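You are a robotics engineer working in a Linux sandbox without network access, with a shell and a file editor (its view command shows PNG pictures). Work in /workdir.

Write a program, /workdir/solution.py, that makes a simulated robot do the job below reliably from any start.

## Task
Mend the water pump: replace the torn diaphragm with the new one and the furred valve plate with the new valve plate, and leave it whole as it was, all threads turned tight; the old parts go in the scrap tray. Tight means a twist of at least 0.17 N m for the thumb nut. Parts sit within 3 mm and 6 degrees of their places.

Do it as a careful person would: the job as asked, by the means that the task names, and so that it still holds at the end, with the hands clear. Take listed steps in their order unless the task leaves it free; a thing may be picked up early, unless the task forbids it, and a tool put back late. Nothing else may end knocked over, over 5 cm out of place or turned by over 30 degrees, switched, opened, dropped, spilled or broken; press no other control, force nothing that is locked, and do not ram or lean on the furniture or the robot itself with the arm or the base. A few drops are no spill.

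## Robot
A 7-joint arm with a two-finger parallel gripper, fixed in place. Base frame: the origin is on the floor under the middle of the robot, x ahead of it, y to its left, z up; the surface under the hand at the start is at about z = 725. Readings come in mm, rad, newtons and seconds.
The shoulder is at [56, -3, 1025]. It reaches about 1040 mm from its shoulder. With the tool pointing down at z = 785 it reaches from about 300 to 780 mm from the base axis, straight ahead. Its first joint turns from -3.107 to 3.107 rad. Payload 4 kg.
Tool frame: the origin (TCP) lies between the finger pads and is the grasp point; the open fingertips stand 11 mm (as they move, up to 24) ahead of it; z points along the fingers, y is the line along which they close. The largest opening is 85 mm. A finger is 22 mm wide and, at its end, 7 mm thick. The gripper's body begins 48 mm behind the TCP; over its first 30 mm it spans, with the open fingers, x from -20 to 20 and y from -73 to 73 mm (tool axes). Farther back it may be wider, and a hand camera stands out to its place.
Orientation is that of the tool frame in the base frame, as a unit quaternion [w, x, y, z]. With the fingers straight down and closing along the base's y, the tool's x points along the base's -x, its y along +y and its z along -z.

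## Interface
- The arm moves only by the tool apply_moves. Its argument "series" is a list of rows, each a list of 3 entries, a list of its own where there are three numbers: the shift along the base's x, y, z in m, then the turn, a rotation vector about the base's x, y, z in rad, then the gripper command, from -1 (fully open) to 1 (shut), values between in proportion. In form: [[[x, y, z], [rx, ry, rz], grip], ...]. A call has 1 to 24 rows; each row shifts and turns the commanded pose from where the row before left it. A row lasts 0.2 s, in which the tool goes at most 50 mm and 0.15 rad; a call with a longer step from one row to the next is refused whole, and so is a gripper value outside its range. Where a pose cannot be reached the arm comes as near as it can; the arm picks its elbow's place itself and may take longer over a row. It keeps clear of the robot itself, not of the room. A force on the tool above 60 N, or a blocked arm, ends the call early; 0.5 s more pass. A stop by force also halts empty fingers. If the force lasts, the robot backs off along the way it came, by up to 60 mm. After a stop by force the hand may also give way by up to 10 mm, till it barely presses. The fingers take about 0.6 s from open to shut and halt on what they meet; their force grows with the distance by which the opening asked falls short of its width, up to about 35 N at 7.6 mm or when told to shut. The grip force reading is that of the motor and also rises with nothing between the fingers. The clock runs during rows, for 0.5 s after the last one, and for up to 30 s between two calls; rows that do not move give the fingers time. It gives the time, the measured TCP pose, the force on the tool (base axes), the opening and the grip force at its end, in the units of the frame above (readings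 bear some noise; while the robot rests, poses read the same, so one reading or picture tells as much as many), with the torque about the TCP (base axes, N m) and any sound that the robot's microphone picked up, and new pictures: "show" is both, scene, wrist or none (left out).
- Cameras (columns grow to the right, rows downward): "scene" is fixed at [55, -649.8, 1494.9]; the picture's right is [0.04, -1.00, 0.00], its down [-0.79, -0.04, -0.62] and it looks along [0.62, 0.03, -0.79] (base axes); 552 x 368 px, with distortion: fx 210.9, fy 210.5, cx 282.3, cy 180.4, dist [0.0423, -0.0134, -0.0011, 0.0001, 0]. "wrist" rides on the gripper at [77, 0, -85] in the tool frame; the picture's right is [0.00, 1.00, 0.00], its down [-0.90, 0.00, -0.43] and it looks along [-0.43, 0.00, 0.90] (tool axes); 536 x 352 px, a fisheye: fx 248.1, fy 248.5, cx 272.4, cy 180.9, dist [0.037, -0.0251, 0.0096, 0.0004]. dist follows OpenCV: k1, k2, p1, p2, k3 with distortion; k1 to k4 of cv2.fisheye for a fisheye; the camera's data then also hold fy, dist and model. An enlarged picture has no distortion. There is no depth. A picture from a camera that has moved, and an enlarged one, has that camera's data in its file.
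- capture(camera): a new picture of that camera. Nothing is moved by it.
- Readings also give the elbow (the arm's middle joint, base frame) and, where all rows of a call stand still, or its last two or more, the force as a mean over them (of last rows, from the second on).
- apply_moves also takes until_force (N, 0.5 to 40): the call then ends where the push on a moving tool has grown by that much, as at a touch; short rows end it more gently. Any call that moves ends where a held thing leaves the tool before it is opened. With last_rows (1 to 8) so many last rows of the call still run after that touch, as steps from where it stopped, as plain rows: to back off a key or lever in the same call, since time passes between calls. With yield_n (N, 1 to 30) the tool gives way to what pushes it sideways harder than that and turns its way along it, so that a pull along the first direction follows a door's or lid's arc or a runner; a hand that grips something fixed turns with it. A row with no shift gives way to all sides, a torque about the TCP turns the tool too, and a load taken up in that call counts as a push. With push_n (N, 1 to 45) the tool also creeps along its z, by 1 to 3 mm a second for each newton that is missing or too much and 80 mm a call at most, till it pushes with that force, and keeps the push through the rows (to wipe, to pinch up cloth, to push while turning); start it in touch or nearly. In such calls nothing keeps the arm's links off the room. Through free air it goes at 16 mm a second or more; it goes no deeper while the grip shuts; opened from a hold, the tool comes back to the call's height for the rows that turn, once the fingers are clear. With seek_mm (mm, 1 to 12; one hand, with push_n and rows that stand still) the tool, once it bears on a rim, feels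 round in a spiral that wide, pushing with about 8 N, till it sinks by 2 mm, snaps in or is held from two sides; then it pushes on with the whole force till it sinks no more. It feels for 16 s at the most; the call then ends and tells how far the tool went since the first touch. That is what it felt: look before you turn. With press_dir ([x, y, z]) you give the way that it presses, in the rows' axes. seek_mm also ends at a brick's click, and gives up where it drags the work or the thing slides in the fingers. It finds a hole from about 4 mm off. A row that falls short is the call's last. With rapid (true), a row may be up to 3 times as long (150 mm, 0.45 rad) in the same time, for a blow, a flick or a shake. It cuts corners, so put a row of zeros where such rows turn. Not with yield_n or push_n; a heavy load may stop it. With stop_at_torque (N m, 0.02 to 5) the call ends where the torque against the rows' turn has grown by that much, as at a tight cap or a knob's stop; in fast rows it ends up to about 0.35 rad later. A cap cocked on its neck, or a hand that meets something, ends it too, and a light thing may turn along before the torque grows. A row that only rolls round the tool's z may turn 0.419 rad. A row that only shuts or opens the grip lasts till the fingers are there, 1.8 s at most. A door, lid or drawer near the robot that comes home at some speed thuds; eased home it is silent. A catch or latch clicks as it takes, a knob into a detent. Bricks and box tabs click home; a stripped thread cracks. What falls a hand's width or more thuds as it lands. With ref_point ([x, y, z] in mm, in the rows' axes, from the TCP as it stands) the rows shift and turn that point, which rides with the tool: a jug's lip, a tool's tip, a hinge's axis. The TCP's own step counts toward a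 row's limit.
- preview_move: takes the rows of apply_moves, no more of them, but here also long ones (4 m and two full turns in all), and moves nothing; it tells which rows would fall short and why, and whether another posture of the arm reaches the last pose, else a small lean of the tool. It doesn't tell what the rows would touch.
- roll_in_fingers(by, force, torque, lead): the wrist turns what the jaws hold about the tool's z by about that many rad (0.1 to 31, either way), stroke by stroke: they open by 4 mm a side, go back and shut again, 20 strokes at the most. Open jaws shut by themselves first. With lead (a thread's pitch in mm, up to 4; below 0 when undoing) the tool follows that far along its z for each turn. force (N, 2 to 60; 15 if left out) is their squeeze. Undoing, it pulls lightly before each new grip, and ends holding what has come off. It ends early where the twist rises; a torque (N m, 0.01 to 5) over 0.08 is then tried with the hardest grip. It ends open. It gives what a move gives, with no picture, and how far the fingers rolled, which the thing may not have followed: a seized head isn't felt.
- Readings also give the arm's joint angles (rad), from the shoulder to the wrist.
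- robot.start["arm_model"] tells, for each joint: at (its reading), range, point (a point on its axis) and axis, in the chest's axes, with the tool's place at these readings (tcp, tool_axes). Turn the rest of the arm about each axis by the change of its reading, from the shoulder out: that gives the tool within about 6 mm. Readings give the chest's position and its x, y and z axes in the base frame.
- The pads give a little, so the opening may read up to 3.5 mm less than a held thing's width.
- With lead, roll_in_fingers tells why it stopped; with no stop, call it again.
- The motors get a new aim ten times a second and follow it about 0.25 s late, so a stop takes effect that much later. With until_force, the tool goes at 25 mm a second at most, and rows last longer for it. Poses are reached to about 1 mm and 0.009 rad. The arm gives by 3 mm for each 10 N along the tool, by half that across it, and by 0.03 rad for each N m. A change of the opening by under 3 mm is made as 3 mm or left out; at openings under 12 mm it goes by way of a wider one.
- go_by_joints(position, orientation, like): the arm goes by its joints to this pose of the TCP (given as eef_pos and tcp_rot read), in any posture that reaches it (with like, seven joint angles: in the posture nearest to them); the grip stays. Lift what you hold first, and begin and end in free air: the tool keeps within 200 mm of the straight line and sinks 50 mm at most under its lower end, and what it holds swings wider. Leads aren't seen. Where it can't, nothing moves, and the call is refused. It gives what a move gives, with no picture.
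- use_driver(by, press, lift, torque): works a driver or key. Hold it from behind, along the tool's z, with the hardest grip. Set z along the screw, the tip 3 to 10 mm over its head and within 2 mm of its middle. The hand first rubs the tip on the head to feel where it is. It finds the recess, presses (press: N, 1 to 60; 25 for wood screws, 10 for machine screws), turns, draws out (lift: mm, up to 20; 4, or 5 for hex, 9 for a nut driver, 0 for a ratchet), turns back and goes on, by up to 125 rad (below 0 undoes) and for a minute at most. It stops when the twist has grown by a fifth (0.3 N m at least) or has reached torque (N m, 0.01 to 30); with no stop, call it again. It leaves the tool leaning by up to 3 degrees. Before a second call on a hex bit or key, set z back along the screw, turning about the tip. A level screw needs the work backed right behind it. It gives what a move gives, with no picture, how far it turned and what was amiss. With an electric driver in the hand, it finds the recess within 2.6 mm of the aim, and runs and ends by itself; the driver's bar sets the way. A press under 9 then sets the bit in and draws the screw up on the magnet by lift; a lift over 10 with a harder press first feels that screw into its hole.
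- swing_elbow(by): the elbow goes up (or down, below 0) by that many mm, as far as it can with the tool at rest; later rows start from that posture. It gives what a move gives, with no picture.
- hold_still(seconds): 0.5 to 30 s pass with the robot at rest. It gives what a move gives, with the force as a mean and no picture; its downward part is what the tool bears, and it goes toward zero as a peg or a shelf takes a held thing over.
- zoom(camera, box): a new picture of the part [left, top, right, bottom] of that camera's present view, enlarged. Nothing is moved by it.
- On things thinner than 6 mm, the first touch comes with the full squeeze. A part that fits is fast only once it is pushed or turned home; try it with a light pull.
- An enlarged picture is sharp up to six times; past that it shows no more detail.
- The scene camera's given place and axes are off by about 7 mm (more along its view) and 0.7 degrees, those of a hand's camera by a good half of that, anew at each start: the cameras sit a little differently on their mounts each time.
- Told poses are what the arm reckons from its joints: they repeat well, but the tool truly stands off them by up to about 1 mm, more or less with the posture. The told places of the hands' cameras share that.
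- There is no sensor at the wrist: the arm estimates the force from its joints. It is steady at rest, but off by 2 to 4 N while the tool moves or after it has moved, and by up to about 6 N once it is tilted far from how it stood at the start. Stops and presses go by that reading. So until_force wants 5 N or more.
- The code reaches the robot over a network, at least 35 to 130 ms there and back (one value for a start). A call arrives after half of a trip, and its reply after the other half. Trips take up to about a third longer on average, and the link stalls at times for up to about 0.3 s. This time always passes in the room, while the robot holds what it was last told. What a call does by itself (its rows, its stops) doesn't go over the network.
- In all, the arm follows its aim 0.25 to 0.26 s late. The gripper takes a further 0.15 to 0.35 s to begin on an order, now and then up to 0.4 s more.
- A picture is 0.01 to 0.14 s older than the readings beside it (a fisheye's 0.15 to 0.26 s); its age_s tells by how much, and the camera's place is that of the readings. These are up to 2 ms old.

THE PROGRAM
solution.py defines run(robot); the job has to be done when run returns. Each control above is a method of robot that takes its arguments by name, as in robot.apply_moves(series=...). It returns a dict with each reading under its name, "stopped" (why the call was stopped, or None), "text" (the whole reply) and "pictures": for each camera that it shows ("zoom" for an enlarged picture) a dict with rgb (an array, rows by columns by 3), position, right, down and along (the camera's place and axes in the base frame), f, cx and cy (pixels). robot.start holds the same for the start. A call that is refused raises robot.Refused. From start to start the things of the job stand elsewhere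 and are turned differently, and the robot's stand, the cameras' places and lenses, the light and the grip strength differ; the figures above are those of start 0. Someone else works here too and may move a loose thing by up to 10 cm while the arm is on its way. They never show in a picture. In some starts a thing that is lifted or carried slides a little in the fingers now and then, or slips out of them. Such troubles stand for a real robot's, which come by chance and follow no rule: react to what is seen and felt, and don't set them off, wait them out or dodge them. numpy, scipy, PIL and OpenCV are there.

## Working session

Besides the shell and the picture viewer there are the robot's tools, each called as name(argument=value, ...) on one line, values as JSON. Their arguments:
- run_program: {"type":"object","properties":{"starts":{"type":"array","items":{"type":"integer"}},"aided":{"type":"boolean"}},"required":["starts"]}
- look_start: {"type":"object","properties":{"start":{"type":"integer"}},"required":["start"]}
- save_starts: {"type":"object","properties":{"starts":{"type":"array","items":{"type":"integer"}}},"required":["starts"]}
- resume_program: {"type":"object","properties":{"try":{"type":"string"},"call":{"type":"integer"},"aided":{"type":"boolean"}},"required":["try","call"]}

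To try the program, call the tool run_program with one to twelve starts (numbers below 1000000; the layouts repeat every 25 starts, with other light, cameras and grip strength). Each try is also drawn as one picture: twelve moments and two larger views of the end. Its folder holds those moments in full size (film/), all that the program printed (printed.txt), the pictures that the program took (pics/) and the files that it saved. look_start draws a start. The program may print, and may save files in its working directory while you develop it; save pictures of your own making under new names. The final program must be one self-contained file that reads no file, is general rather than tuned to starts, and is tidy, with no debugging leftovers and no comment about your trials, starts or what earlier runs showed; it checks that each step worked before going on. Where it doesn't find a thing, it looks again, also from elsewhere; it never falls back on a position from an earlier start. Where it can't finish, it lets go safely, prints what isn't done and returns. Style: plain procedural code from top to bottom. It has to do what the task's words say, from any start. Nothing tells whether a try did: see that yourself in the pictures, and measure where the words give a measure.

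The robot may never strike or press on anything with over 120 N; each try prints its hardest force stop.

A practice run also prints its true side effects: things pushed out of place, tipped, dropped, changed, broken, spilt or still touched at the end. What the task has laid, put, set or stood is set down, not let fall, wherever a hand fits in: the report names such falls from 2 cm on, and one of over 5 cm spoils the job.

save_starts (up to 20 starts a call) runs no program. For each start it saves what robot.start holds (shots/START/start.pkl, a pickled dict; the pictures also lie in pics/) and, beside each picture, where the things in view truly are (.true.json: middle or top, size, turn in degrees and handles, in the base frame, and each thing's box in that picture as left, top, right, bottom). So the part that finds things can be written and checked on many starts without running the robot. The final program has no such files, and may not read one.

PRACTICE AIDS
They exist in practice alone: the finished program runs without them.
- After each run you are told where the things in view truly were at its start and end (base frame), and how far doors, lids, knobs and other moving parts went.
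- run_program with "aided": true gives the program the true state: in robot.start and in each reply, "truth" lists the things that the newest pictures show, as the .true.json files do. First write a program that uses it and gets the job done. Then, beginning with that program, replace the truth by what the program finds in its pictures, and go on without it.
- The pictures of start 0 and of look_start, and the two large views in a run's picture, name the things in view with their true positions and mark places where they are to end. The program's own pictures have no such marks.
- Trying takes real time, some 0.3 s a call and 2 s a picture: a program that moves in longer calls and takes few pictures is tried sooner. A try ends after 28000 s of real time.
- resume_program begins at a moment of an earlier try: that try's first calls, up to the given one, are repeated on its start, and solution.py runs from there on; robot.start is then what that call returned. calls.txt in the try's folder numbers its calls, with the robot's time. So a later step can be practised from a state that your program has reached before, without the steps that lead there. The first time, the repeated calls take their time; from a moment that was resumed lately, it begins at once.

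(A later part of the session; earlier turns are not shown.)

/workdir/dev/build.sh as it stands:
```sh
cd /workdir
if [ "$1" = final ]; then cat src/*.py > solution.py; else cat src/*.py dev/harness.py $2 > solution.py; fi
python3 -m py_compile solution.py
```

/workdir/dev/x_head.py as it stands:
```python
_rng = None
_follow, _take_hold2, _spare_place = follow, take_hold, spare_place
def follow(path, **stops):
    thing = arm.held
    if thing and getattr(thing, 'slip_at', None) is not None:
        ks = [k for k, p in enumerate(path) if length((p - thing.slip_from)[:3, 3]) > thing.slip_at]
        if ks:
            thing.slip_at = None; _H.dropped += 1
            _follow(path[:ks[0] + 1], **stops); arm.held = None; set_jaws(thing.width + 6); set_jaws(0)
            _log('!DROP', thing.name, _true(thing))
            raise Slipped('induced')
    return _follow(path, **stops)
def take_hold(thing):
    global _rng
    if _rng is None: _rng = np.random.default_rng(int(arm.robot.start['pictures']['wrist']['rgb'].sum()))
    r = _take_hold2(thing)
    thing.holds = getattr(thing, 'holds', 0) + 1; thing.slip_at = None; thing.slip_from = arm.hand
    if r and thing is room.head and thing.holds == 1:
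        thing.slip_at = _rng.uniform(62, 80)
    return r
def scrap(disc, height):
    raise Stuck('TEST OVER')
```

```bash
cd /workdir; cat src/e_handle.py
```

```text
# ------------------------------------------------------------------- places

def new_place(base, frames, entry, slack, lean, costs=0.0):
    """Where a thing may end: any of `frames` on the thing `base`, or on the table.

    It may meet the base from `entry` mm above on, and can slide the last `slack` mm by
    itself. The hand may lean there by `lean`. Some frames may cost more than others.
    """
    return Record(base=base, frames=np.array(frames), entry=entry, slack=slack, lean=lean,
                  costs=costs)


def goals_of(place):
    return place.base.pose @ place.frames if place.base else place.frames


def all_round(place=NONE):
    return np.array([pose(place, UP * TURN * k / 24) for k in range(24)])


def spare_place(thing, slope=0.0):
    """A roomy spot of bare table near the pump, for the thing upright or tipped by `slope`.

    The pump head is to face there as it does on the pump, so that the wrist can take it back.
    """
    space = room.space
    for other in others(thing):
        space = np.minimum(space, length((room.cells - centre(other))[..., :2]) - other.radius)
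    out = length((room.cells - SHOULDER)[..., :2])
    costs = (length(room.cells - room.pump.pose[:3, 3]) - np.minimum(room.space, 110)
             + 8 * np.maximum(thing.radius + 48 - space, 0)
             + 5 * np.maximum(np.abs(out - 550) - (50 if slope else 110), 0))
    best = np.unravel_index(costs.argmin(), costs.shape)
    if space[best] < thing.radius + 15:
        raise Stuck(f"there is no room to put the {thing.name} down")
    tipped = pose(turn=[slope, 0, 0]) @ pose(turn=UP * (thing.rolled if slope > 1 else 0))
    lowest = apply(tipped, thing.skin)[:, 2].min()
    stances = tipped @ alike(thing)[::1 if thing.period else 4] if slope else [tipped]
    frames = all_round(room.cells[best] - UP * lowest)
    later = 0.0
    if 1 < slope < 2:
        later = np.tile(righting_costs(thing, frames @ tipped), len(stances))
    elif thing is room.head and not slope:
        later = 0.5 * (1 - frames[:, :3, 0] @ room.pump.pose[:3, 0])
    return new_place(None, [frame @ stance for stance in stances for frame in frames],
                     4, 7, 0.85, later)


def righting_costs(thing, frames):
    """How hard it will be to stand the thing up from each of these poses on its side."""
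    moving, fixed = body(hand_shape(thing.width + 14)), body(solids_of(others(thing)))
    costs = []
    for frame in frames:
        top, above = bearing(frame[:3, 2]), apply(frame, UP * thing.waist) + UP * 15
        hand = downward(top + np.pi, 0.7, above)
        costs.append(min(4, strain(hand) + crowding(hand, moving, fixed)))
    return costs


def tray_place(thing):
    """The spots along the tray's middle that leave room for a second disc."""
    slots = [np.array([0, along, TRAY_FLOOR]) for along in (-50, -17, 17, 50)]
    free = [slot for slot in slots
            if all(length(apply(room.tray.pose, slot) - centre(other)) > 62
                   for other in others(thing, room.tray))]
    if not free:
        raise Stuck("there is no room in the scrap tray")
    frames = np.concatenate([all_round(slot) for slot in free])
    return new_place(room.tray, [*frames, *(frames @ overturned(thing))], 24, 7, 0.7)


def seat_place(thing, seat, tip, lean=0.0):
    """A seat on the pump, reached over a pin or studs that end at the height `tip`."""
    frames = [seat] if thing is room.head else seat @ alike(thing)
    entry = tip - seat[2, 3]
    return new_place(room.pump, frames, entry, min(entry - 4.2, 14), lean)


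# ----------------------------------------------------------------- handling

def leaning(heading, lean):
    """A leaning hand, moved over so that its pads' lower corners do the holding."""
    return downward(heading, lean) @ pose([7 * np.sin(2 * lean), 0, 0])


def choose_faces(head):
    """Have the head gripped by its top: lengthwise, or crosswise where it lies on a hose end.

    Where it lies on its top, it is gripped by its body.
    """
    if tilt(head.pose) > 2.3:
        vars(head).update(width=66, waist=12, sides=(0, np.pi), rolled=1.09)
    elif abs(head.pose[2, 0]) > max(0.5, abs(head.pose[2, 1])):
        vars(head).update(width=28, waist=41.5, sides=(0, np.pi), rolled=1.09)
    else:
        vars(head).update(width=34, waist=41.5, sides=(TURN / 4, -TURN / 4), rolled=0.0)


def grasps_of(thing):
    """Poses of the hand in the thing's frame, and what each costs for being a poor hold."""
    deepest = min(7.5, thing.waist - 1.5) - fingertip(thing.width)
    leans = np.radians(np.arange(-180, 180, 5))
    holds = [(pose(UP * thing.waist) @ leaning(side, lean), 0.0)
             for side in thing.sides for lean in leans]
    if askew(thing) and abs(2 * thing.middle[2] - thing.width) < 2:
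        by_the_ends = pose(thing.middle, UP * bearing(thing.pose[2])) @ pose(turn=[0, TURN / 4, 0])
        holds += [(by_the_ends @ leaning(side, lean), 1.0)
                  for side in (TURN / 4, -TURN / 4) for lean in leans]
    options = [(hand @ pose(UP * (deepest - short)), cost + 0.1 * short) for hand, cost in holds
               if tilt(thing.pose @ hand) > np.pi - 1.05 for short in (0, 1.5, 3, 4.5, 6)]
    return [np.array(column) for column in zip(*options)] or (np.zeros((0, 4, 4)), np.zeros(0))


def hover(thing, hand):
    """The hand drawn back from its grasp till the fingertips are clear above the thing."""
    top = apply(thing.pose, thing.skin)[:, 2].max()
    if over_pump(thing):
        top = max(top, room.table + STUD_TOP)
    below = top + 14 - apply(hand, UP * fingertip(thing.width))[2] + 11 * abs(hand[2, 0])
    return hand @ pose(-UP * below / abs(hand[2, 2]))


def over_pump(thing):
    offset = centre(thing) - room.pump.pose[:3, 3]
    return length(offset[:2]) < 50 and offset[2] > 60


def crowding(hand, moving, fixed):
    """A cost for the hand's nearness to things; infinite where it would run into them."""
    there, above, behind = gaps([hand, shifted(hand, UP * 6), hand @ pose(-UP * 30)], moving, fixed)
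    gap = min(above, behind)
    if gap < 1.5 or (there < 0.8 and not arm.held):
        return np.inf
    return 0.04 * max(0, 7 - gap) ** 2


def awkwardness(hands, most_lean):
    """A cost for leaning, and for the arm's strain at the hands and on the way back from them."""
    leans = np.pi - tilt(hands)
    cost = np.maximum(strain(hands), strain(hands @ pose(-UP * 35)))
    return np.where(leans < most_lean, cost + 3 * leans ** 2 + 4 * leans ** 4, np.inf)


def plan(thing, place):
    """The easiest grasp and goal that take the thing to the place, or None."""
    goals = goals_of(place)
    if arm.held:
        grasps, costs = np.linalg.inv(arm.in_hand)[None], np.zeros(1)
    else:
        grasps, costs = grasps_of(thing)
        hands = thing.pose @ grasps
        costs += awkwardness(hands, np.pi) + 0.03 * length(hands[:, :3, 0] - arm.aim[:3, 0])
        missed = sum(length(hands[:, :3, :3] - miss[:3, :3]).max(1) < 0.35 for miss in thing.misses)
        costs += 2 * missed if askew(thing) else 0.4 * missed ** 2
    ends = goals @ grasps[:, None]
    most_lean = place.lean + (0.16 if arm.held else 0.05)
    costs = costs[:, None] + place.costs + awkwardness(ends, most_lean)
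    taking, leaving = body(hand_shape(thing.width + 14)), body(hand_shape(thing.width + 8))
    before, after = body(obstacles()), body(obstacles(thing))
    at_start = {0: 0.0} if arm.held else {}
    best, least, tried = None, np.inf, 0
    for grasp, goal in zip(*np.unravel_index(np.argsort(costs, axis=None), costs.shape)):
        if costs[grasp, goal] >= least or tried > 1000:
            break
        if grasp not in at_start:
            at_start[grasp] = crowding(thing.pose @ grasps[grasp], taking, before)
        cost = costs[grasp, goal] + at_start[grasp]
        if cost < least:
            tried += 1
            cost += crowding(ends[grasp, goal], leaving, after)
        if cost < least:
            best, least = Record(grasp=grasps[grasp], goal=goals[goal]), cost - 0.02
    return best


def view_in_hand(thing):
    """A close picture of the held thing, in the hand's frame and with any squash undone."""
    view = close_view(centre(thing), 0.95 * thing.radius + 8)
    squash = arm.opening / thing.width if thing.soft else 1
    view.frame = arm.camera @ arm.mount
    view.frame[1, :3] *= squash
    view.screens = hand_shape(arm.opening / squash)
    return view


def fit_in_hand(thing, view, slides=(0,), pivots=(0,)):
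    waist = apply(arm.first_hold, UP * thing.waist)
    guesses = [pose(waist - slide * arm.hand[2, :3], [0, pivot, 0]) @ pose(-waist) @ arm.first_hold
               for slide in slides for pivot in pivots]
    return best_fit(view, thing.shape, guesses, 0, (0.7, 0.3, 3, 0.01, 0.08, 0.02))


def take_hold(thing):
    """Shut the fingers on the thing and note how it sits; tell whether it sits well."""
    set_jaws(0)
    if not -5 < arm.opening - thing.width < 3:
        return False
    view = view_in_hand(thing)
    held = np.linalg.inv(view.hand) @ thing.pose
    held[1, 3] -= apply(held, thing.middle)[1]
    play = (3, 0.3, 0.5, 0.02, 0.02, 0.02) if askew(thing) else (3, 0.2, 0, 0, 0, 0.02)
    fit = best_fit(view, thing.shape, [shifted(held, [x, 0, 0]) for x in range(-6, 7)], 0, play)
    if fit.share < thing.sure - 0.2 or abs((fit.pose - held)[0, 3]) > 4.5:
        return False
    arm.held, thing.on = thing, None
    arm.in_hand = arm.first_hold = fit.pose
    arm.first_fit = fit_in_hand(thing, view)
    if arm.first_fit.share > fit.share + 0.03 and abs((arm.first_fit.pose - fit.pose)[2, 3]) > 1.5:
        for _ in range(4):  # it lay higher or lower than it seemed: go by its size instead
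            arm.in_hand = arm.first_hold = arm.first_fit.pose
            arm.first_fit = fit_in_hand(thing, view)
    return True


def check_hold(thing):
    """See how the thing has slid in the fingers since they shut; tell whether it shows."""
    view = view_in_hand(thing)
    fit = fit_in_hand(thing, view, np.arange(-2, 13))
    if fit.share < 0.7 * arm.first_fit.share:
        fit = fit_in_hand(thing, view, np.arange(-2, 13), np.arange(-0.6, 0.7, 0.1))
    if fit.share < 0.5 * arm.first_fit.share:
        return False
    arm.in_hand = fit.pose @ np.linalg.inv(arm.first_fit.pose) @ arm.first_hold
    thing.pose = arm.hand @ arm.in_hand
    return True


def lift(thing):
    """Draw the held thing straight up, off any pin or stud; tell whether it came freely."""
    lowest = apply(thing.pose, thing.skin)[:, 2].min()
    by = max(8, room.table + STUD_TOP + 4 - lowest) if over_pump(thing) else 8
    return rise(by, 4, until_force=15)


def let_go(thing):
    """Open the fingers and draw them back from the thing."""
    arm.held = None
    set_jaws(thing.width + 8)
    back = hover(thing, arm.aim)
    follow(way(arm.aim, back, 12) + [back])


def pick(thing, place):
    """Take the thing up in a grasp that suits the place; tell whether that worked."""
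    choice = plan(thing, place)
    if not choice:
        return False
    travel(hover(thing, thing.pose @ choice.grasp), thing.width + 14)
    expected = centre(thing)
    if not refresh(thing):
        if thing.on and not watch(thing.on):
            find_again(thing.on)
        if length(centre(thing) - expected) < 3:
            find_again(thing)
        return False
    choice = plan(thing, place)
    if not choice or length(centre(thing) - expected) > 3:
        return False
    hand = thing.pose @ choice.grasp
    thing.misses.append(hand)
    if length(turn_between(arm.aim, hand)) > 0.3:
        travel(hover(thing, hand))
    if not glide(hand @ pose(-UP * 2), 3.5, until_force=6):
        glide(hover(thing, hand), 12)
        return False
    settle(hand)
    if take_hold(thing) and (lift(thing) or lift(thing)):
        thing.misses.clear()
        return True
    if arm.held:
        glide(hand, 2, until_force=6)
    let_go(thing)
    return False


def lower(thing, goal, place):
    """Lower the held thing to the goal by feel; tell whether it may be let go there."""
    hand = goal @ np.linalg.inv(arm.in_hand)
    settle(shifted(hand, UP * (place.entry + 3)))
    for force in (6, 7, 9):
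        rise(hand[2, 3] - 5 - arm.aim[2, 3], 1.5, until_force=force)
        left = thing.pose[2, 3] - goal[2, 3]
        if left < min(2.2, place.slack) or (left > place.entry - 4 and force > 6):
            break
    if left < place.slack:
        return True
    rise(hand[2, 3] + place.entry + 14 - arm.aim[2, 3], 4)
    return False


def bring(thing, place):
    """Carry the held thing to the place and lower it there; tell whether it sits.

    After each miss it looks again, and tries a step farther along a spiral.
    """
    misses = 0
    for _ in range(10):
        choice = plan(thing, place)
        if not choice:
            return False
        travel(shifted(choice.goal @ choice.grasp, UP * (place.entry + 14)))
        if place.base:
            expected = centre(place.base)
            if not watch(place.base):
                return False
            if length(centre(place.base) - expected) > 5:
                continue
        if not check_hold(thing) and place.base is room.pump:
            return False
        choice = plan(thing, place)
        aside = 0.8 * np.sqrt(misses) * level(2.4 * misses) - thing.offset * arm.aim[:3, 0]
        if choice and lower(thing, shifted(choice.goal, aside), place):
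            return True
        misses += 1
        if place.base is not room.pump and misses > 1:
            break
    return False


def watch(base):
    """Make sure of the pump or the tray from where the hand is; tell whether it shows."""
    lay_flat(base, room.table)
    top = apply(base.pose, 1.6 * base.middle)
    return (refresh(base, close_view(top, 0.85 * base.radius if base is room.tray else 72))
            or refresh(base, close_view(top, base.radius + 30), 40))


def release(thing, place):
    """Let go of the thing at the place, and see how it has come to rest."""
    let_go(thing)
    if tilt(thing.pose) < 0.25:
        lay_flat(thing, goals_of(place)[0][2, 3] if place.base else room.table)
    on_pump = place.base is room.pump
    view = close_view(centre(thing), 68 if on_pump else thing.radius + 12)
    if on_pump:
        refresh(room.pump, view)
    fit = best_fit(by_colour(view, thing, thing.pose), thing.shape, [thing.pose], 8,
                   (3, 3, 2, 0.04, 0.04, 0.1), solids_of(others(thing)))
    if fit.share < thing.sure - thing.doubt:
        find_again(thing)
    elif tilt(fit.pose) > 0.07 or abs(fit.pose[2, 3] - thing.pose[2, 3]) > 2.5:
        thing.pose = at_rest(thing, fit.pose, view.frame[:3, 3]) if not on_pump else fit.pose
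    else:
        refresh(thing, view)


def in_tray(thing):
    inside = apply(np.linalg.inv(room.tray.pose) @ thing.pose, thing.skin)
    return np.all(np.abs(inside) < (53, 90, 30))


def sits(thing, place):
    """Whether the thing is at the place: anyhow in the tray, upright, or true in its seat."""
    if place.base is room.tray:
        return in_tray(thing)
    return not askew(thing) and (not place.base or any(
        length((goal - thing.pose)[:3, 3]) < 2.4 and length(turn_between(goal, thing.pose)) < 0.07
        for goal in goals_of(place)))


def way_down(thing):
    """The spare place that leaves the thing as near to upright as one grasp can, or None."""
    for slope in (0, 0.15, *(thing.lying + np.array([0, -0.35, 0.3, 0.6])), np.pi):
        place = spare_place(thing, slope)
        if plan(thing, place):
            return place
    return None


def plan_nudge(thing):
    """A level stroke of the shut fingers that pushes the thing toward open table, or None."""
    fingers, fixed, everything = body(hand_shape(0)), body(obstacles(thing)), body(obstacles())
    points = apply(thing.pose, thing.skin)
    foot = np.append(centre(thing)[:2], points[:, 2].min())
    walls = fixed.skin[fixed.skin[:, 2] > foot[2] + 12]
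    turns = np.array([pose(turn=lean * level(axis)) @ downward(heading, 0, UP * fingertip(0))
                      for lean in (0.01, 0.2, 0.4, 0.65) for axis in np.arange(8) * TURN / 8
                      for heading in np.arange(12) * TURN / 12])
    costs, strokes = awkwardness(turns + pose(foot) - np.eye(4), np.pi), []
    for angle in np.arange(16) * TURN / 16:
        shift, left = 45 * level(angle), level(angle + TURN / 4)
        track = points + UP * 3 + shift * np.linspace(0.2, 1, 5)[:, None, None]
        if (distance(fixed.shape, track).min() < -1
                or not room.top[length(room.cells - foot - shift) < 30].all()):
            continue
        space = min(80, length((walls - foot - shift)[:, :2]).min())
        behind = foot - (thing.radius + 14) * level(angle)
        strokes += [(cost - 0.05 * (space - abs(aside) - up), shift, turn,
                     behind + aside * left + UP * up)
                    for turn, cost in zip(turns, costs) if cost < np.inf for aside in (0, 10, -10)
                    for up in np.arange(6, np.ptp(points[:, 2]) - 1, 10)]
    for _, shift, turn, tip in sorted(strokes, key=lambda stroke: stroke[0])[:8000]:
        start = shifted(turn, tip)
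        path = [shifted(start, shift * part) for part in np.linspace(0, 1.2, 7)]
        if (gaps(path[3:4], fingers, fixed) > 1.5 and strain(np.array(path)).max() < np.inf
                and crowding(start, fingers, everything) < np.inf
                and gaps(path, fingers, fixed).min() > 1.5):
            return Record(start=start, end=path[-1], shift=shift)
    return None


def nudge(thing):
    """Push a thing out from where the fingers can't get round it."""
    stroke = plan_nudge(thing)
    if not stroke:
        raise Stuck(f"the hand can't get at the {thing.name}")
    travel(stroke.start @ pose(-UP * 40), 0)
    if glide(stroke.start, 3.5, until_force=6):
        glide(stroke.end, 3.5, until_force=7)
    glide(arm.aim @ pose(-UP * 40), 12)
    find_again(thing)


def make_room(thing):
    """See whether what seems to hem the thing in is still there, and if so push it out."""
    for other in [*others(thing), thing]:
        close = other.on is None and distance(solids_of([other]), centre(thing), 60) < 50
        if close and not shows_from_nearer(other):
            find_again(other)
    if not way_down(thing):
        nudge(thing)


def set_aside(thing):
    """Put the held thing down on a spare spot of the table."""
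    for _ in range(4):
        place = way_down(thing)
        if not place:
            break
        if bring(thing, place):
            release(thing, place)
            return
        room.space[length(room.cells - place.frames[0][:3, 3]) < 50] = 0
    raise Stuck(f"the {thing.name} could not be put down")


def fetch(thing, place_for):
    """Take the thing to its place and hold it there, whatever befalls it; give the place.

    Where no one grasp suits both ends, it is put down and taken anew in between.
    """
    for _ in range(24):
        if thing is room.head and not arm.held:
            choose_faces(thing)
        try:
            place = place_for(thing)
            if (askew(thing) and place.base is room.pump) or not plan(thing, place):
                spare = way_down(thing)
                if arm.held or (spare and pick(thing, spare)):
                    set_aside(thing)
                elif not spare:
                    make_room(thing)
            elif arm.held or pick(thing, place):
                if bring(thing, place):
                    return place
                set_aside(thing)
                if place.base:
                    find_again(place.base)
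        except Slipped:
            find_again(thing)
        except Blocked:
            unwind()
    raise Stuck(f"the {thing.name} could not be brought to its place")


def move(thing, place_for):
    """Take the thing to its place, let go, and see that it lies there as it should."""
    for _ in range(4):
        place = fetch(thing, place_for)
        release(thing, place)
        if sits(thing, place):
            thing.on = place.base
            return
    raise Stuck(f"the {thing.name} does not sit in its place")
```

```bash
cd /workdir; cat src/c_move.py src/f_job.py
```

```text
# ------------------------------------------------------------------ moving

def read(reply):
    """Note the arm's state from a reply; tell whether the move ran to its end."""
    w, x, y, z = reply["tcp_rot"]
    arm.hand = pose(reply["eef_pos"], Rotation.from_quat([x, y, z, w]).as_rotvec())
    arm.aim = arm.hand
    arm.opening = reply["grip_width"]
    arm.roll = reply["joint angles"][6]
    if arm.held:
        arm.held.pose = arm.hand @ arm.in_hand
        if "left the tool" in str(reply["stopped"]) or arm.opening < arm.held.width / 2:
            arm.held = None
            raise Slipped("a part slipped out of the fingers")
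    return not reply["stopped"] and "out of reach" not in reply["text"]


def follow(path, **stops):
    """Send the hand through the poses, a row for each; tell whether it wasn't stopped."""
    for first in range(0, len(path), 24):
        poses = [arm.aim, *path[first:first + 24]]
        rows = [[np.round((after - before)[:3, 3] / 1000, 8).tolist(),
                 np.round(turn_between(before, after), 8).tolist(),
                 float(1 - 2 * arm.asked / WIDEST)] for before, after in zip(poses, poses[1:])]
        if not read(arm.robot.apply_moves(series=rows, **stops)):
            return False
        arm.aim = poses[-1]
    return True


def posture(hands):
    """The arm's stretch, and its wrist's bend, nod and roll, at these poses of the hand.

    The nod is the part of the bend that goes downward from the forearm.
    """
    x, y, z, place = (hands[..., :3, k] for k in range(4))
    wrist = place - WRIST_TO_TCP * z - SHOULDER
    stretch, outward = length(wrist), unit(wrist * (1, 1, 0))
    cosine = (FOREARM ** 2 + stretch ** 2 - UPPER_ARM ** 2) / (2 * FOREARM * stretch)
    slope = (np.arcsin(wrist[..., 2] / stretch) - np.arccos(np.clip(cosine, -1, 1)))[..., None]
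    forearm = outward * np.cos(slope) + UP * np.sin(slope)
    below = outward * np.sin(slope) - UP * np.cos(slope)
    along_x, along_y, along_z = (np.sum(forearm * axis, -1) for axis in (x, y, z))
    return Record(stretch=stretch, bend=np.arccos(np.clip(along_z, -1, 1)),
                  nod=np.arctan2(np.sum(below * z, -1), along_z), roll=np.arctan2(along_y, along_x))


def strain(hands):
    """How awkward these poses are for the arm; infinite where it can't take them."""
    joints = posture(hands)
    possible = ((joints.stretch < LONGEST_STRETCH - 3) & (joints.stretch > 290)
                & (joints.bend < MOST_BEND) & (joints.nod > 0.12) & (np.abs(joints.roll) < 2.6))
    cost = 0.06 * joints.roll ** 2 + 0.004 * np.maximum(joints.stretch - 700, 0)
    return np.where(possible, cost + np.maximum(0.35 - joints.nod, 0), np.inf)


def way(start, end, step=35.0, laps=0):
    """Poses along the straight line, rolling the short way round but for `laps` full turns."""
    axis = np.cross(start[:3, 2], end[:3, 2])
    swing = unit(axis) * np.arctan2(length(axis), start[:3, 2] @ end[:3, 2])
    twist = turn_between(shifted(start, NONE, swing), end) @ end[:3, 2] + laps * TURN
    shift = (end - start)[:3, 3]
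    count = int(max(length(shift) / step, np.hypot(twist, length(swing)) / 0.14)) + 1
    return [shifted(start @ pose(turn=UP * twist * part), shift * part, swing * part)
            for part in np.linspace(0, 1, count + 1)[1:]]


def glide(target, step=35.0, **stops):
    return follow(way(arm.aim, target, step), **stops)


def rise(by, step=35.0, **stops):
    return glide(shifted(arm.aim, UP * by), step, **stops)


def set_jaws(opening):
    arm.asked = opening
    follow([arm.aim])


def is_at(target, margin):
    return (length((target - arm.hand)[:3, 3]) < margin
            and length(turn_between(arm.hand, target)) < 0.03 * margin)


def settle(target):
    """Go to a pose close by, and nudge the hand till its fingertips truly are there."""
    glide(target, 12)
    for _ in range(5):
        off = apply(target, UP * 25) - apply(arm.hand, UP * 25)
        turn = turn_between(arm.hand, target)
        if length(off * (1, 1, 0.5)) < 0.45 and length(turn) < 0.012:
            break
        glide(shifted(arm.aim, 0.7 * off, 0.5 * turn))
    if not is_at(target, 4):
        raise Blocked("the arm does not get to where it should")
    arm.aim = target


def gaps(hands, moving, fixed):
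    """How near the body `moving`, riding on each of the hands, comes to the body `fixed`."""
    hands = np.array(hands)
    turns, places = hands[:, :3, :3], hands[:, None, :3, 3]
    riding = moving.skin @ np.swapaxes(turns, 1, 2) + places
    low, high = riding.min((0, 1)) - 20, riding.max((0, 1)) + 20
    close = np.all((fixed.skin > low) & (fixed.skin < high), 1)
    return np.hstack([distance(fixed.shape, riding, 20),
                      distance(moving.shape, (fixed.skin[close] - places) @ turns, 20)]).min(1)


def raised(hand, height):
    """The hand at that height, drawn in and set upright as far as the arm's joints demand."""
    hand = shifted(hand, UP * max(0, height - hand[2, 3]))
    for _ in range(20):
        wrist = apply(hand, -UP * WRIST_TO_TCP) - SHOULDER
        excess = length(wrist[:2]) - np.sqrt(LONGEST_STRETCH ** 2 - wrist[2] ** 2)
        drawn_in = shifted(hand, -max(0, excess) * unit(wrist * (1, 1, 0)))
        if posture(drawn_in).bend < MOST_BEND - 0.1:
            break
        hand = shifted(hand, NONE, 0.1 * np.cross(UP, hand[:3, 2]))
    return drawn_in


def leg(start, end, laps=0):
    """The way with a halt at its end; none if there is no way to go."""
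    return way(start, end, laps=laps) + [end] if laps or np.abs(start - end).max() > 1e-6 else []


def route(target, moving, least):
    """The way up, and that across and down to the target, as low as is well clear of all.

    On its way across, the hand rolls the way round that the wrist allows.
    """
    fixed = body(obstacles())
    lowest = max(arm.aim[2, 3], target[2, 3], least)
    for height in np.arange(lowest, max(lowest + 1, room.table + 340), 12):
        ups = [way(arm.aim, start, 10) + way(start, raised(start, height), 10)
               for start in (arm.aim, arm.aim @ pose(-UP * 45))]
        straight, backward = (gaps(up, moving, fixed).min() for up in ups)
        start = arm.aim @ pose(-UP * 45) if straight < min(3, backward - 1) else arm.aim
        here, there = raised(start, height), raised(target, height)
        rolls = posture(np.array([start, here, *way(here, there), target])).roll
        laps = round(np.unwrap([arm.roll, *rolls])[-1] / TURN)
        if gaps([here, *way(here, there, 10, laps)], moving, fixed).min() > 12:
            break
    return leg(arm.aim, start) + leg(start, here), leg(here, there, laps) + leg(there, target)


def unwind():
    """Rise into free air, and there bring the arm back to its plain posture."""
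    glide(raised(arm.aim, room.table + 320))
    if arm.hand[2, 3] < room.table + 230:
        return
    outward = bearing(arm.hand[:3, 3] - SHOULDER)
    place = SHOULDER * (1, 1, 0) + 450 * level(outward) + UP * (room.table + 340)
    x, y, z, w = Rotation.from_matrix(downward(outward)[:3, :3]).as_quat().tolist()
    try:
        read(arm.robot.go_by_joints(position=place.tolist(), orientation=[w, x, y, z],
                                    like=[float(outward), 0.3, 0, 1.45, 0, 1.4, 0]))
    except arm.robot.Refused:
        glide(downward(outward, 0, place))


def travel(target, opening=None):
    """Go to a pose anywhere; the jaws take up the opening on the way."""
    opening = arm.asked if opening is None else opening
    moving = body(hand_shape(arm.opening)
                  + (placed(arm.held.shape, arm.in_hand) if arm.held else hand_shape(opening)))
    for attempt in range(4):
        if attempt > 1 or abs(arm.roll - posture(arm.hand).roll) > (1.6 if arm.held else 1.1):
            unwind()
        up, onward = route(target, moving, room.table + 250 if attempt else 0)
        if follow(up):
            arm.asked = opening
            if follow(onward + [target]) and is_at(target, 7):
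                return
    raise Blocked("the arm's way is blocked")


# --------------------------------------------------------------- thumb nuts

def turning_pose(stud, heading):
    """The hand on a stud's axis, with its fingertips just clear of the pump head.

    It leans a little where the arm would else not reach.
    """
    tips = apply(room.pump.pose @ stud_seat(stud), UP * (BLOCK_TOP - BOSS_TOP + 1.8))
    axis = unit(np.cross(tips - SHOULDER, UP))
    for lean in np.arange(0, 0.1, 0.005):
        hand = pose(tips + UP * 22 * lean, axis * lean) @ downward(heading, 0, UP * fingertip(25))
        if posture(hand).stretch < LONGEST_STRETCH - 8:
            return hand
    raise Stuck("a thumb nut's stud is out of reach")


def swivel(point, turn, step):
    """Poses of the hand as it makes the turn round the point."""
    return [pose(point, turn * part) @ pose(-point) @ arm.aim
            for part in np.linspace(0, 1, int(length(turn) / step) + 2)]


def roll(opening, by):
    """Set the jaws, then roll by up to `by`, as far as the wrist goes; give how far."""
    by = np.clip(by, -WRIST_STOP - arm.roll, WRIST_STOP - arm.roll)
    arm.asked = opening
    quick, slow = (swivel(arm.aim[:3, 3], -by * arm.aim[:3, 2], step) for step in (0.41, 0.14))
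    try:
        free = follow(quick + quick[-1:] * 3)
    except arm.robot.Refused:  # long rows are taken only right round the tool's axis
        free = follow(slow)
    if not free:
        raise Stuck("the hand met something while turning a thumb nut")
    for _ in range(4):
        if length(turn_between(arm.hand, arm.aim)) < 0.06:
            break
        follow([arm.aim])
    return abs(by)


def unscrew(nut, stud):
    """Turn a nut off its stud, and end holding it: it comes free only in the last stroke."""
    heading = bearing(centre(nut) - SHOULDER) - 2.4
    for _ in range(4):
        travel(shifted(turning_pose(stud, heading), UP * 22), nut.width + 12)
        expected = centre(nut)
        if not watch(room.pump):
            find_again(room.pump)
        elif length(centre(nut) - expected) < 3 and glide(
                shifted(turning_pose(stud, heading), UP), 3.5, until_force=6):
            break
    else:
        raise Stuck("the fingers do not get round a thumb nut")
    settle(turning_pose(stud, heading))
    to_go = THREAD_LENGTH / PITCH * TURN - 0.4
    for _ in range(24):
        roll(nut.width + 8, -TURN)
        if to_go > 0.3:
            to_go -= roll(0, to_go)
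            continue
        roll(0, TURN)
        start = arm.aim
        if rise(9, 1, until_force=7):
            nut.pose = shifted(room.pump.pose @ stud_seat(stud, THREAD_LENGTH), UP * 9)
            return
        glide(start, 3)
    raise Stuck("a thumb nut does not come off")


def take_off(nut, stud):
    """Unscrew a nut and stand it on the table."""
    unscrew(nut, stud)
    nut.on = None
    if not take_hold(nut):
        if arm.opening > nut.width / 2:
            rise(-12, 1.5, until_force=6)
            let_go(nut)
        find_again(nut)
    move(nut, spare_place)


def bears_twist():
    """Try the nut between the fingers with the twist asked for; tell whether it stands."""
    reply = arm.robot.roll_in_fingers(by=0.6, force=35, torque=TIGHT, lead=PITCH)
    read(reply)
    arm.asked = arm.opening
    return "torque asked for" in str(reply["stopped"]) and abs(reply["fingers rolled"]) < 0.3


def tighten(nut, stud):
    """Turn down the nut that the hand holds on a stud; tell whether it gets tight.

    The last of the turns are spare: the fingers slide round a nut that is tight.
    """
    arm.held = None
    rise(-0.7)
    to_go, first_turn = (THREAD_LENGTH / PITCH + 0.6) * TURN, min(3.0, arm.roll + WRIST_STOP)
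    path = swivel(centre(nut), -UP * first_turn, 0.14)
    if posture(np.array(path)).stretch.max() < LONGEST_STRETCH and follow(path):
        to_go -= first_turn
    for _ in range(5):
        set_jaws(nut.width + 8)
        settle(turning_pose(stud, bearing(arm.aim[:3, 0])))
        while to_go > 1.2:
            roll(nut.width + 8, TURN)
            to_go -= roll(0, -to_go)
            if arm.opening < nut.width / 2:
                raise Slipped("a thumb nut fell off its stud")
        nut.pose, nut.on = room.pump.pose @ stud_seat(stud), room.pump
        if bears_twist():
            return True
        to_go = 4.0
    return False


def is_down(nut):
    """Whether the nut is seen to bear on the pump head, from here or from elsewhere."""
    for aside in (np.pi, 1.7, -1.7, None):
        top = apply(room.pump.pose, UP * STUD_TOP)
        view = close_view(top, 70)
        if refresh(room.pump, view):
            fit = best_fit(view, nut.shape, [shifted(nut.pose, UP * up) for up in range(8)], 0,
                           (0.3, 0.3, 3, 0.01, 0.01, 0), solids_of(others(nut)))
            if fit.share > nut.sure - 0.1 and abs(fit.pose[2, 3] - nut.pose[2, 3]) < 2:
                return True
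        if aside is not None:
            look_at(top, aside, 110, 170)
    return False


def stud_place(nut, stud):
    """The start of a stud's thread; the hand may lean there only if it is far out."""
    upright = downward(0, 0, turning_pose(stud, 0)[:3, 3])
    lean = 0.1 if posture(upright).stretch > LONGEST_STRETCH - 14 else 0
    return seat_place(nut, stud_seat(stud, THREAD_LENGTH), STUD_TOP, lean)


def put_on(nut, stud):
    """Set a nut on a stud and turn it down; tell whether it ends tight on the pump head."""
    for _ in range(3):
        if nut.on:
            take_off(nut, stud)
        fetch(nut, lambda part: stud_place(part, stud))
        try:
            tight = tighten(nut, stud)
        except Slipped:
            find_again(nut)
            continue
        let_go(nut)
        if tight and is_down(nut):
            return True
    return False


# ------------------------------------------------------------------ the job

def begin(robot):
    """Note the arm's state, and list the pump as it is put together."""
    vars(arm).update(robot=robot, held=None, asked=WIDEST, mount=np.eye(4))
    read(robot.start)
    arm.camera = np.linalg.inv(arm.hand) @ view_of(robot.start["pictures"]["wrist"]).told
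    room.things, room.tint = [], np.array([0.15, 0.23, 4.85])
    set_table(ROUGH_TABLE)
    room.pump = new_thing("pump", MOTOR_SHAPE, RED, 30, TURN / 2, sure=0.38, pose=np.eye(4))
    room.head = new_thing("pump head", HEAD_SHAPE, RED, 30, TURN / 2, sure=0.4,
                          pose=pose(UP * FLANGE_TOP), on=room.pump)
    choose_faces(room.head)
    room.nuts = [new_thing("thumb nut", NUT_SHAPE, BRASS, 25, 0, 24.5, 20, offset=0.7,
                           lying=1.31, pose=stud_seat(stud), on=room.pump) for stud in range(4)]
    room.tray = new_thing("scrap tray", TRAY_SHAPE, YELLOW, 130, TURN / 2, sure=0.38)


def lay_in_tray(disc):
    """Lay the disc in the tray; one that has slipped in there out of reach may stay."""
    try:
        move(disc, tray_place)
    except Stuck:
        if arm.held or disc.pose is None or not in_tray(disc):
            raise
        disc.on = room.tray


def scrap(disc, height):
    """Take the uppermost disc out of the pump and lay it in the tray; give its seat."""
    seat = pose(UP * height)
    top = apply(room.pump.pose, UP * height)
    for aside in (np.pi, 1.7, -1.7):
        if not look_at(top, aside, 35, 210):
            continue
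        view = close_view(top, 68)
        if not refresh(room.pump, view):
            find_again(room.pump)
            continue
        fit = best_fit(view, disc.shape, [room.pump.pose @ seat @ spin for spin in spins(disc)], 3,
                       STANDING, solids_of(others(disc)))
        if fit.share > disc.sure:
            disc.pose = fit.pose
            spin = bearing(fit.pose[:3, 0]) - bearing(room.pump.pose[:3, 0])
            lay_in_tray(disc)
            return pose(UP * height, UP * spin)
    raise Stuck(f"the {disc.name} is not to be seen in the pump")


def check_scrap(disc):
    """See that the disc still lies in the tray, and lay it back if it doesn't."""
    look_at(centre(disc), np.pi, 60, 240)
    if not watch(room.tray):
        find_again(room.tray)
    if not refresh(disc):
        find_again(disc)
    if not in_tray(disc):
        lay_in_tray(disc)


def mend(to_do):
    """Do the steps of the job, striking each off `to_do` when it is done."""
    new_diaphragm = new_disc("new diaphragm", 10, ORANGE, fresh=True, soft=True)
    new_plate = new_disc("new valve plate", 12, BLUE, fresh=True)
    old_diaphragm = new_disc("torn diaphragm", 10, GREY, soft=True)
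    old_plate = new_disc("furred valve plate", 12, GREY)

    measure_pump()
    map_table()
    for thing in (room.tray, new_plate, new_diaphragm):
        find(thing, centre(room.pump), False)
    fence_clutter()
    to_do.pop(0)

    for stud, nut in enumerate(room.nuts):
        take_off(nut, stud)
    for disc, height in ((old_diaphragm, FLANGE_TOP), (old_plate, FLANGE_TOP + 10)):
        disc.pose, disc.on = room.pump.pose @ pose(UP * height), room.pump
    move(room.head, spare_place)
    to_do.pop(0)

    plate_seat = scrap(old_plate, FLANGE_TOP + 10)
    diaphragm_seat = scrap(old_diaphragm, FLANGE_TOP)
    to_do.pop(0)

    move(new_diaphragm, lambda disc: seat_place(disc, diaphragm_seat, PIN_TOP, 0.3))
    move(new_plate, lambda disc: seat_place(disc, plate_seat, PIN_TOP, 0.3))
    to_do.pop(0)

    move(room.head, lambda head: seat_place(head, pose(UP * FLANGE_TOP), STUD_TOP))
    to_do.pop(0)

    if not all([put_on(nut, stud) for stud, nut in enumerate(room.nuts)]):
        raise Stuck("a thumb nut does not get tight")
    to_do.pop(0)

    check_scrap(old_plate)
    check_scrap(old_diaphragm)
    look_at(centre(room.head), np.pi, 110, 190)
    if not all(is_down(nut) for nut in room.nuts):
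        raise Stuck("a thumb nut is not seen to bear on the pump head")
    to_do.pop(0)


def withdraw():
    """Put down what is still held, and take the hand up and clear of the work."""
    thing = arm.held
    try:
        if thing:
            set_aside(thing)
    except Stuck:
        if arm.held:
            arm.held = None
            rise(room.table - arm.aim[2, 3], 3, until_force=6)
    if arm.asked == 0:
        set_jaws(min(WIDEST, arm.opening + 8))
    glide(raised(arm.aim, room.table + 320), 20)


def run(robot):
    to_do = ["find the pump, the new parts and the scrap tray",
             "take off the thumb nuts and the pump head",
             "lay the old valve plate and diaphragm in the scrap tray",
             "fit the new diaphragm and valve plate",
             "put the pump head back",
             "put the thumb nuts back and turn them tight",
             "see that the old parts still lie in the scrap tray and that the pump is whole"]
    begin(robot)
    try:
        mend(to_do)
        print("The pump is mended.")
    except (Stuck, robot.Refused) as trouble:
        print(f"Stopped: {trouble}. Not done: {'; '.join(to_do)}.")
    withdraw()
```

```bash
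cd /workdir; cat dev/off.py | head -60; cat dev/t7.py; cat dev/harness.py
```

```text
import sys, glob, pickle, time, os
import numpy as np
np.set_printoptions(precision=2, suppress=True, linewidth=200)
exec(''.join(open(f).read() for f in sorted(glob.glob('/workdir/src/*.py'))))
from PIL import Image
U = np.array([1, -1, 0]) / 2**.5; V = np.array([1, 1, 0]) / 2**.5
CAM = np.eye(4); CAM[:3, :3] = np.array([[0, 1, 0], [-.9029, 0, -.4297], [-.4297, 0, .9029]]).T; CAM[:3, 3] = [76.9, 0, -84.05]
def load(run, n, mount=np.eye(4), opening=85):
    d = pickle.load(open(f'{run}/{n}.pkl', 'rb')); v = view_of(d, mount)
    v.hand = v.told @ np.linalg.inv(CAM)
    if opening is not None: v.screens = placed(hand_shape(opening), v.hand)
    try: v.truth = pickle.load(open(f'{run}/{n}.tru', 'rb'))
    except OSError: pass
    return v
def pumppose(run):
    P = np.array([t for t in pickle.load(open(f'{run}/cal0.tru', 'rb')) if t['name'] == 'pump head'][0]['centre'])
    return pose(U * round(P @ U / 5) * 5 + V * round(P @ V / 5) * 5 + UP * 725, UP * np.radians(-135))
WHOLE = MOTOR_SHAPE + placed(HEAD_SHAPE, pose(UP * 82)) + sum([placed(NUT_SHAPE, pose([*(c * 30), 115])) for c in CORNERS], [])
def draw(v, items, scale=1, gamma=1.0):
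    im = (255 * (v.picture['rgb'] / 255.) ** gamma).astype(np.uint8); im = cv2.resize(im, None, fx=scale, fy=scale, interpolation=cv2.INTER_CUBIC)
    for k, (shape, frame) in enumerate(items):
        for p in outline(v, shape, frame, [])[1]: cv2.circle(im, tuple(np.round(((p + .5) * scale - .5) * 8).astype(int).tolist()), 8, [(0, 255, 0), (0, 255, 255), (255, 0, 255)][k % 3], -1, cv2.LINE_AA, 3)
    return im
def sheet(ims, cols, out='pics/m.png', size=None):
    if size: ims = [cv2.resize(i, None, fx=size / max(i.shape), fy=size / max(i.shape), interpolation=cv2.INTER_AREA) for i in ims]
    h = max(i.shape[0] for i in ims); w = max(i.shape[1] for i in ims); W = np.zeros((h * -(-len(ims) // cols), w * cols, 3), np.uint8)
    for k, i in enumerate(ims): W[k // cols * h:k // cols * h + i.shape[0], k % cols * w:k % cols * w + i.shape[1]] = i
    Image.fromarray(W).save('/workdir/' + out)
def err(a, b): return np.r_[a[:3, 3] - b[:3, 3], np.degrees(turn_between(b, a))]
RUNS = sorted(glob.glob('/workdir/runs/00[78]*'))
import json
def picfile(run, call):
    calls = [int(l.split()[0]) for l in open(f'{run}/calls.txt') if l.split()[-1] in ('zoom', 'capture')]
    fs = sorted((f for f in glob.glob(f'{run}/pics/*.png') if '/000_' not in f), key=lambda f: int(os.path.basename(f).split('_')[0]))
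    return fs[calls.index(call)]
def picture(run, call):
    f = picfile(run, call); d = json.load(open(f[:-3] + 'json')); d['rgb'] = np.array(Image.open(f).convert('RGB')); return d
def fits(run):
    out = []
    with open(f'{run}/fits.pkl', 'rb') as f:
        while True:
            try: c, frame, opening, shape, guess, args, kw, r, truth = pickle.load(f)
            except EOFError: return out
            out.append(Record(call=c, frame=frame, opening=opening, shape=shape, guess=guess[0], args=args, kw=kw, fit=r, truth=truth, run=run))
def fitview(x):
    v = view_of(picture(x.run, x.call)); v.hand = v.told @ np.linalg.inv(CAM); v.frame = x.frame
    v.screens = hand_shape(x.opening) if length(x.frame[:3, 3]) < 200 else placed(hand_shape(x.opening), v.hand); return v
def show(items, cols=3, size=480, gamma=0.8):
    ims = []
    for run, call in items:
        run = f'/workdir/runs/{run}'; xs = [x for x in fits(run) if x.call == call]
        if not xs: ims.append(picture(run, call)['rgb']); continue
        xs2 = sorted([x for x in xs if x.fit.share], key=lambda x: -x.fit.merit)[:1]
        ims.append(draw(fitview(xs[0]), [(x.shape, x.fit.pose) for x in xs2], gamma=gamma))
    sheet(ims, cols, size=size)
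exec(open('/workdir/dev/off.py').read())
class Fake: pass
_way_down = way_down
def way_down(th):
    p = _way_down(th)
    if not p: raise Stuck('x')
    return p
def scene(s):
    r = Fake(); r.start = pickle.load(open(f'/workdir/shots/{s}/start.pkl', 'rb')); begin(r)
    run = [x for x in RUNS if '008' in x and int(x.split('start')[1]) % 25 == s][0]
    tr = {t['name']: t for n in ('start_scene', 'survey0', 'survey1', 'survey2') for t in pickle.load(open(f'{run}/{n}.tru', 'rb'))}
    put(room.pump, pumppose(run)); t = tr['scrap']; room.tray.pose = pose(np.array(t['top']) - 4 * UP, UP * np.radians(t['yaw']))
    m = cv2.imread(f'/workdir/runs/012_start{50 + s}/map.png'); room.space = m[..., 0] / 2.; room.top = m[..., 1] > 0; room.cells = grid(room.pump.pose[:3, 3], 550, CELL)
    pts = room.cells[m[..., 2] > 0]; c = pts.mean(0); u = np.linalg.svd(pts - c, full_matrices=False)[2][1]; u *= np.sign(u @ U)
    room.furniture.append(prism((20, 220), (0, 300), (20, 0), corner=0.5, frame=pose(c - 26 * u, UP * bearing(u)) @ pose(turn=[0, 0.44, 0])))
def drop_at(thing, xy, slope, heading):
    turn = pose(turn=UP * heading) @ pose(turn=[slope, 0, 0]) @ pose(-thing.middle)
    for z in np.arange(725, 760, 0.25):
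        f = pose([*xy, z]) @ turn
        if distance(obstacles(thing), apply(f, thing.skin)).min() > 0: return f
if __name__ == '__main__':
    rng = np.random.default_rng(int(sys.argv[1])); kind, slope = sys.argv[2], float(sys.argv[3])
    for s in range(12):
        scene(s); out = []
        th = room.nuts[0] if kind == 'nut' else new_disc('d', 10, None); th.on = None
        while len(out) < 5:
            xy = room.pump.pose[:2, 3] + rng.normal(0, 130, 2); k = np.unravel_index(length(room.cells[..., :2] - xy).argmin(), room.top.shape)
            f = drop_at(th, xy, slope, rng.uniform(0, TURN)) if room.top[k] else None
            if f is None: continue
            th.pose = f; t0 = time.time()
            try:
                pl = way_down(th); c = plan(th, pl); out.append(f'{np.degrees(tilt(pl.frames[0])):.0f}:{180 - np.degrees(tilt(f @ c.grasp)):.0f}>{180 - np.degrees(tilt(c.goal @ c.grasp)):.0f}{"E" * int(abs(c.grasp[2, 1]) > .5)} {time.time() - t0:.0f}s')
            except Stuck: out.append(f'STUCK u{(centre(th) - centre(room.pump)) @ U:.0f} v{(centre(th) - centre(room.pump)) @ V:.0f} {time.time() - t0:.0f}s')
        print(s, ' | '.join(out), flush=True)


# ======================================================== development harness
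import time as _time, pickle as _pickle, traceback as _tb
_LOG = open('log.txt', 'w'); _H = Record(depth=0, clock=0, calls=0, truth=[], pics=0, t0=_time.time(), picks=0, fits=[], drop=None, dropped=0, strokes=[], rolled=None)
np.set_printoptions(precision=1, suppress=True, linewidth=200)
def wrapped(angle, period=TURN):
    return (angle + period / 2) % period - period / 2
def _log(*a):
    _LOG.write(f'{_H.clock:6.0f} #{_H.calls:<4}' + ' ' * _H.depth + ' '.join(str(x) for x in a) + '\n'); _LOG.flush()
class _Robot:
    def __init__(s, r): s.r = r; s.start = r.start; s.Refused = r.Refused; _H.truth = r.start.get('truth', [])
    def __getattr__(s, n):
        def call(**kw):
            r = getattr(s.r, n)(**kw); _H.calls += 1; _H.clock = r.get('clock', _H.clock); _H.truth = r.get('truth', _H.truth)
            _H.rolled = r.get('fingers rolled')
            if r.get('stopped') and 'as much as was asked' not in r['stopped'] and 'torque asked' not in r['stopped']: _log('!STOP', r['stopped'][:150], r.get('ft_force'))
            if 'as much as was asked' in str(r.get('stopped')): _H.fits.append(f"F{r['ft_force']}z{r['eef_pos'][2]}".replace(' ', ''))
            for k in r:
                if 'out of reach' in k: _log('!SHORT', r[k], r['joint angles'])
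                if any(w in k for w in ('sound', 'heard', 'microphone', 'thud')): _log('!SOUND', k, r[k])
            if 'ft_force' in r and length(np.array(r['ft_force'])) > 16: _log('!FORCE', r['ft_force'], r['eef_pos'])
            for p in r.get('pictures', {}).values(): p['call'] = _H.calls
            return r
        return call
def _true(thing):
    if thing.pose is None: return 'nopose'
    name = {'pump': 'pump motor', 'scrap tray': 'scrap'}.get(thing.name, thing.name); c = centre(thing)
    ts = [t for t in _H.truth if t['name'] == name]
    s = f'at{c} tilt{np.degrees(tilt(thing.pose)):.0f}'
    if not ts: return s
    t = min(ts, key=lambda t: length(np.array(t.get('centre', t.get('top'))) - c)); e = c - t.get('centre', t.get('top'))
    y = np.degrees(wrapped(bearing(thing.pose[:3, 0]) - np.radians(t['yaw']), thing.period)) if thing.period else 0
    return s + f" err{e} dyaw{y:.1f} truetilt{t.get('tilt')}"
def _fmt(x):
    if isinstance(x, Record): return getattr(x, 'name', None) or (f'fit{x.share:.2f}' if hasattr(x, 'share') else '')
    if isinstance(x, (float, np.floating)): return f'{x:.2f}'
    if isinstance(x, (bool, np.bool_, int, str)): return str(x)
    if isinstance(x, np.ndarray) and x.shape == (3,): return str(x)
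    if isinstance(x, list) and len(x) < 14: return '[' + ' '.join(_fmt(y) for y in x) + ']'
    return ''
def _hand():
    return f'hand{arm.hand[:3, 3]} lean{180 - np.degrees(tilt(arm.hand)):.0f} j7={arm.roll:.2f}/{posture(arm.hand).roll:.2f} w={arm.opening}'
def _wrap(name, enter=False, extra=None):
    f = globals()[name]
    def g(*a, **k):
        if enter: _log('>', name, *[_fmt(x) for x in a])
        _H.depth += 1; t = _time.time(); n = len(_H.fits)
        try: r = f(*a, **k)
        except Exception as e: _H.depth -= 1; _log('<', name, 'RAISED', repr(e), _hand()); raise
        _H.depth -= 1
        th = [x for x in a if isinstance(x, Record) and hasattr(x, 'name')]
        _log('<' if enter else '-', name, *[_fmt(x) for x in a], '=', _fmt(r), *([_true(th[0])] if th and name not in ('plan', 'fits_at', 'sightings') else []), extra(r, *a) if extra else '', '' if enter else ' '.join(x if k == 0 or name != 'fits_at' else x[2:5] for k, x in enumerate(_H.fits[n:])), f'{_time.time() - t:.0f}s' if _time.time() - t > 6 else '')
        return r
    globals()[name] = g
_best_fit = best_fit
def best_fit(view, *a, **k):
    r = _best_fit(view, *a, **k); _H.fits.append(f"q{r.share:.2f}@{view.picture.get('call')}")
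    with open('fits.pkl', 'ab') as f: _pickle.dump((view.picture.get('call'), view.frame, arm.opening, a[0], a[1][:1], a[2:], k, r, _H.truth), f)
    return r
def _plan_info(r, thing, place):
    if not r: return 'NONE'
    a, b = thing.pose @ r.grasp, r.goal @ r.grasp
    return f'lean {180 - np.degrees(tilt(a)):.0f}>{180 - np.degrees(tilt(b)):.0f} roll {posture(a).roll:.1f}>{posture(b).roll:.1f} goal{r.goal[:3, 3]}'
for _n in ('find_pump', 'find', 'take_off', 'move', 'scrap', 'put_on', 'pick', 'bring', 'set_aside', 'find_again', 'withdraw', 'release', 'nudge', 'make_room'): _wrap(_n, True)
def _strokes(*a):
    s = ' '.join(_H.strokes); _H.strokes = []; return 'STROKES ' + s
for _n in ('unscrew', 'tighten'): _wrap(_n, True, _strokes)
for _n in ('spot_pump', 'fits_at', 'refresh', 'sits', 'is_down', 'check_hold', 'shows_from_nearer'): _wrap(_n)
def _nut_here():
    ts = [t for t in _H.truth if t['name'] == 'thumb nut' and length(np.array(t['centre'])[:2] - arm.hand[:2, 3]) < 12]
    return [(t['centre'][2], t['yaw']) for t in ts]
_wrap('bears_twist', extra=lambda r: f'{_H.rolled} {_nut_here()}')
_roll = roll
def roll(o, by):
    r = _roll(o, by)
    if o == 0: _H.strokes.append(f'{np.sign(by) * r:.1f}{_nut_here()}'.replace(' ', '').replace('.0,', ',').replace('.0)', ')').replace('[', '').replace(']', ''))
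    return r
_unwind = unwind
def unwind():
    _log('!UNWIND', _hand()); _unwind()
for _n in ('lower', 'take_hold', 'lift'): _wrap(_n, extra=lambda r, *a: _hand())
_plan = plan
def plan(thing, place):
    t = _time.time(); r = _plan(thing, place); s = _plan_info(r, thing, place)
    if s[:12] != getattr(_H, 'last', '')[:12] or _time.time() - t > 8: _log('- plan', thing.name, f'slope{np.degrees(tilt(place.frames[0])):.0f}', s, f'{_time.time() - t:.0f}s')
    _H.last = s
    return r
_wrap('feel_height', extra=lambda r: f'table {room.table:.1f}')
_wrap('calibrate', extra=lambda r: f'{_true(room.pump)} mount {arm.mount[:3, 3]} {np.degrees(turn_between(np.eye(4), arm.mount)) * 10}')
def _map_info(r):
    im = np.dstack([np.clip(room.space * 2, 0, 255), room.top * 100, (distance(room.furniture[1:], room.cells + UP * 10) < 0) * 255]).astype(np.uint8); cv2.imwrite('map.png', im)
    return [(s.frame[:3, 3], s.half, round(np.degrees(bearing(s.frame[:3, 0])))) for s in room.furniture[1:]], [(t['centre'], t['yaw']) for t in _H.truth if t['name'] == 'leaflet']
_wrap('fence_clutter', extra=_map_info)
_run = run
def run(robot):
    try: _run(_Robot(robot))
    except Exception: _log(_tb.format_exc()); print('CRASH', _tb.format_exc()[-300:])
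    _log('END', f'{_time.time() - _H.t0:.0f}s real')
```

```bash
cd /workdir; sh dev/build.sh dev dev/x_head.py && echo ok
```

```text
ok
```

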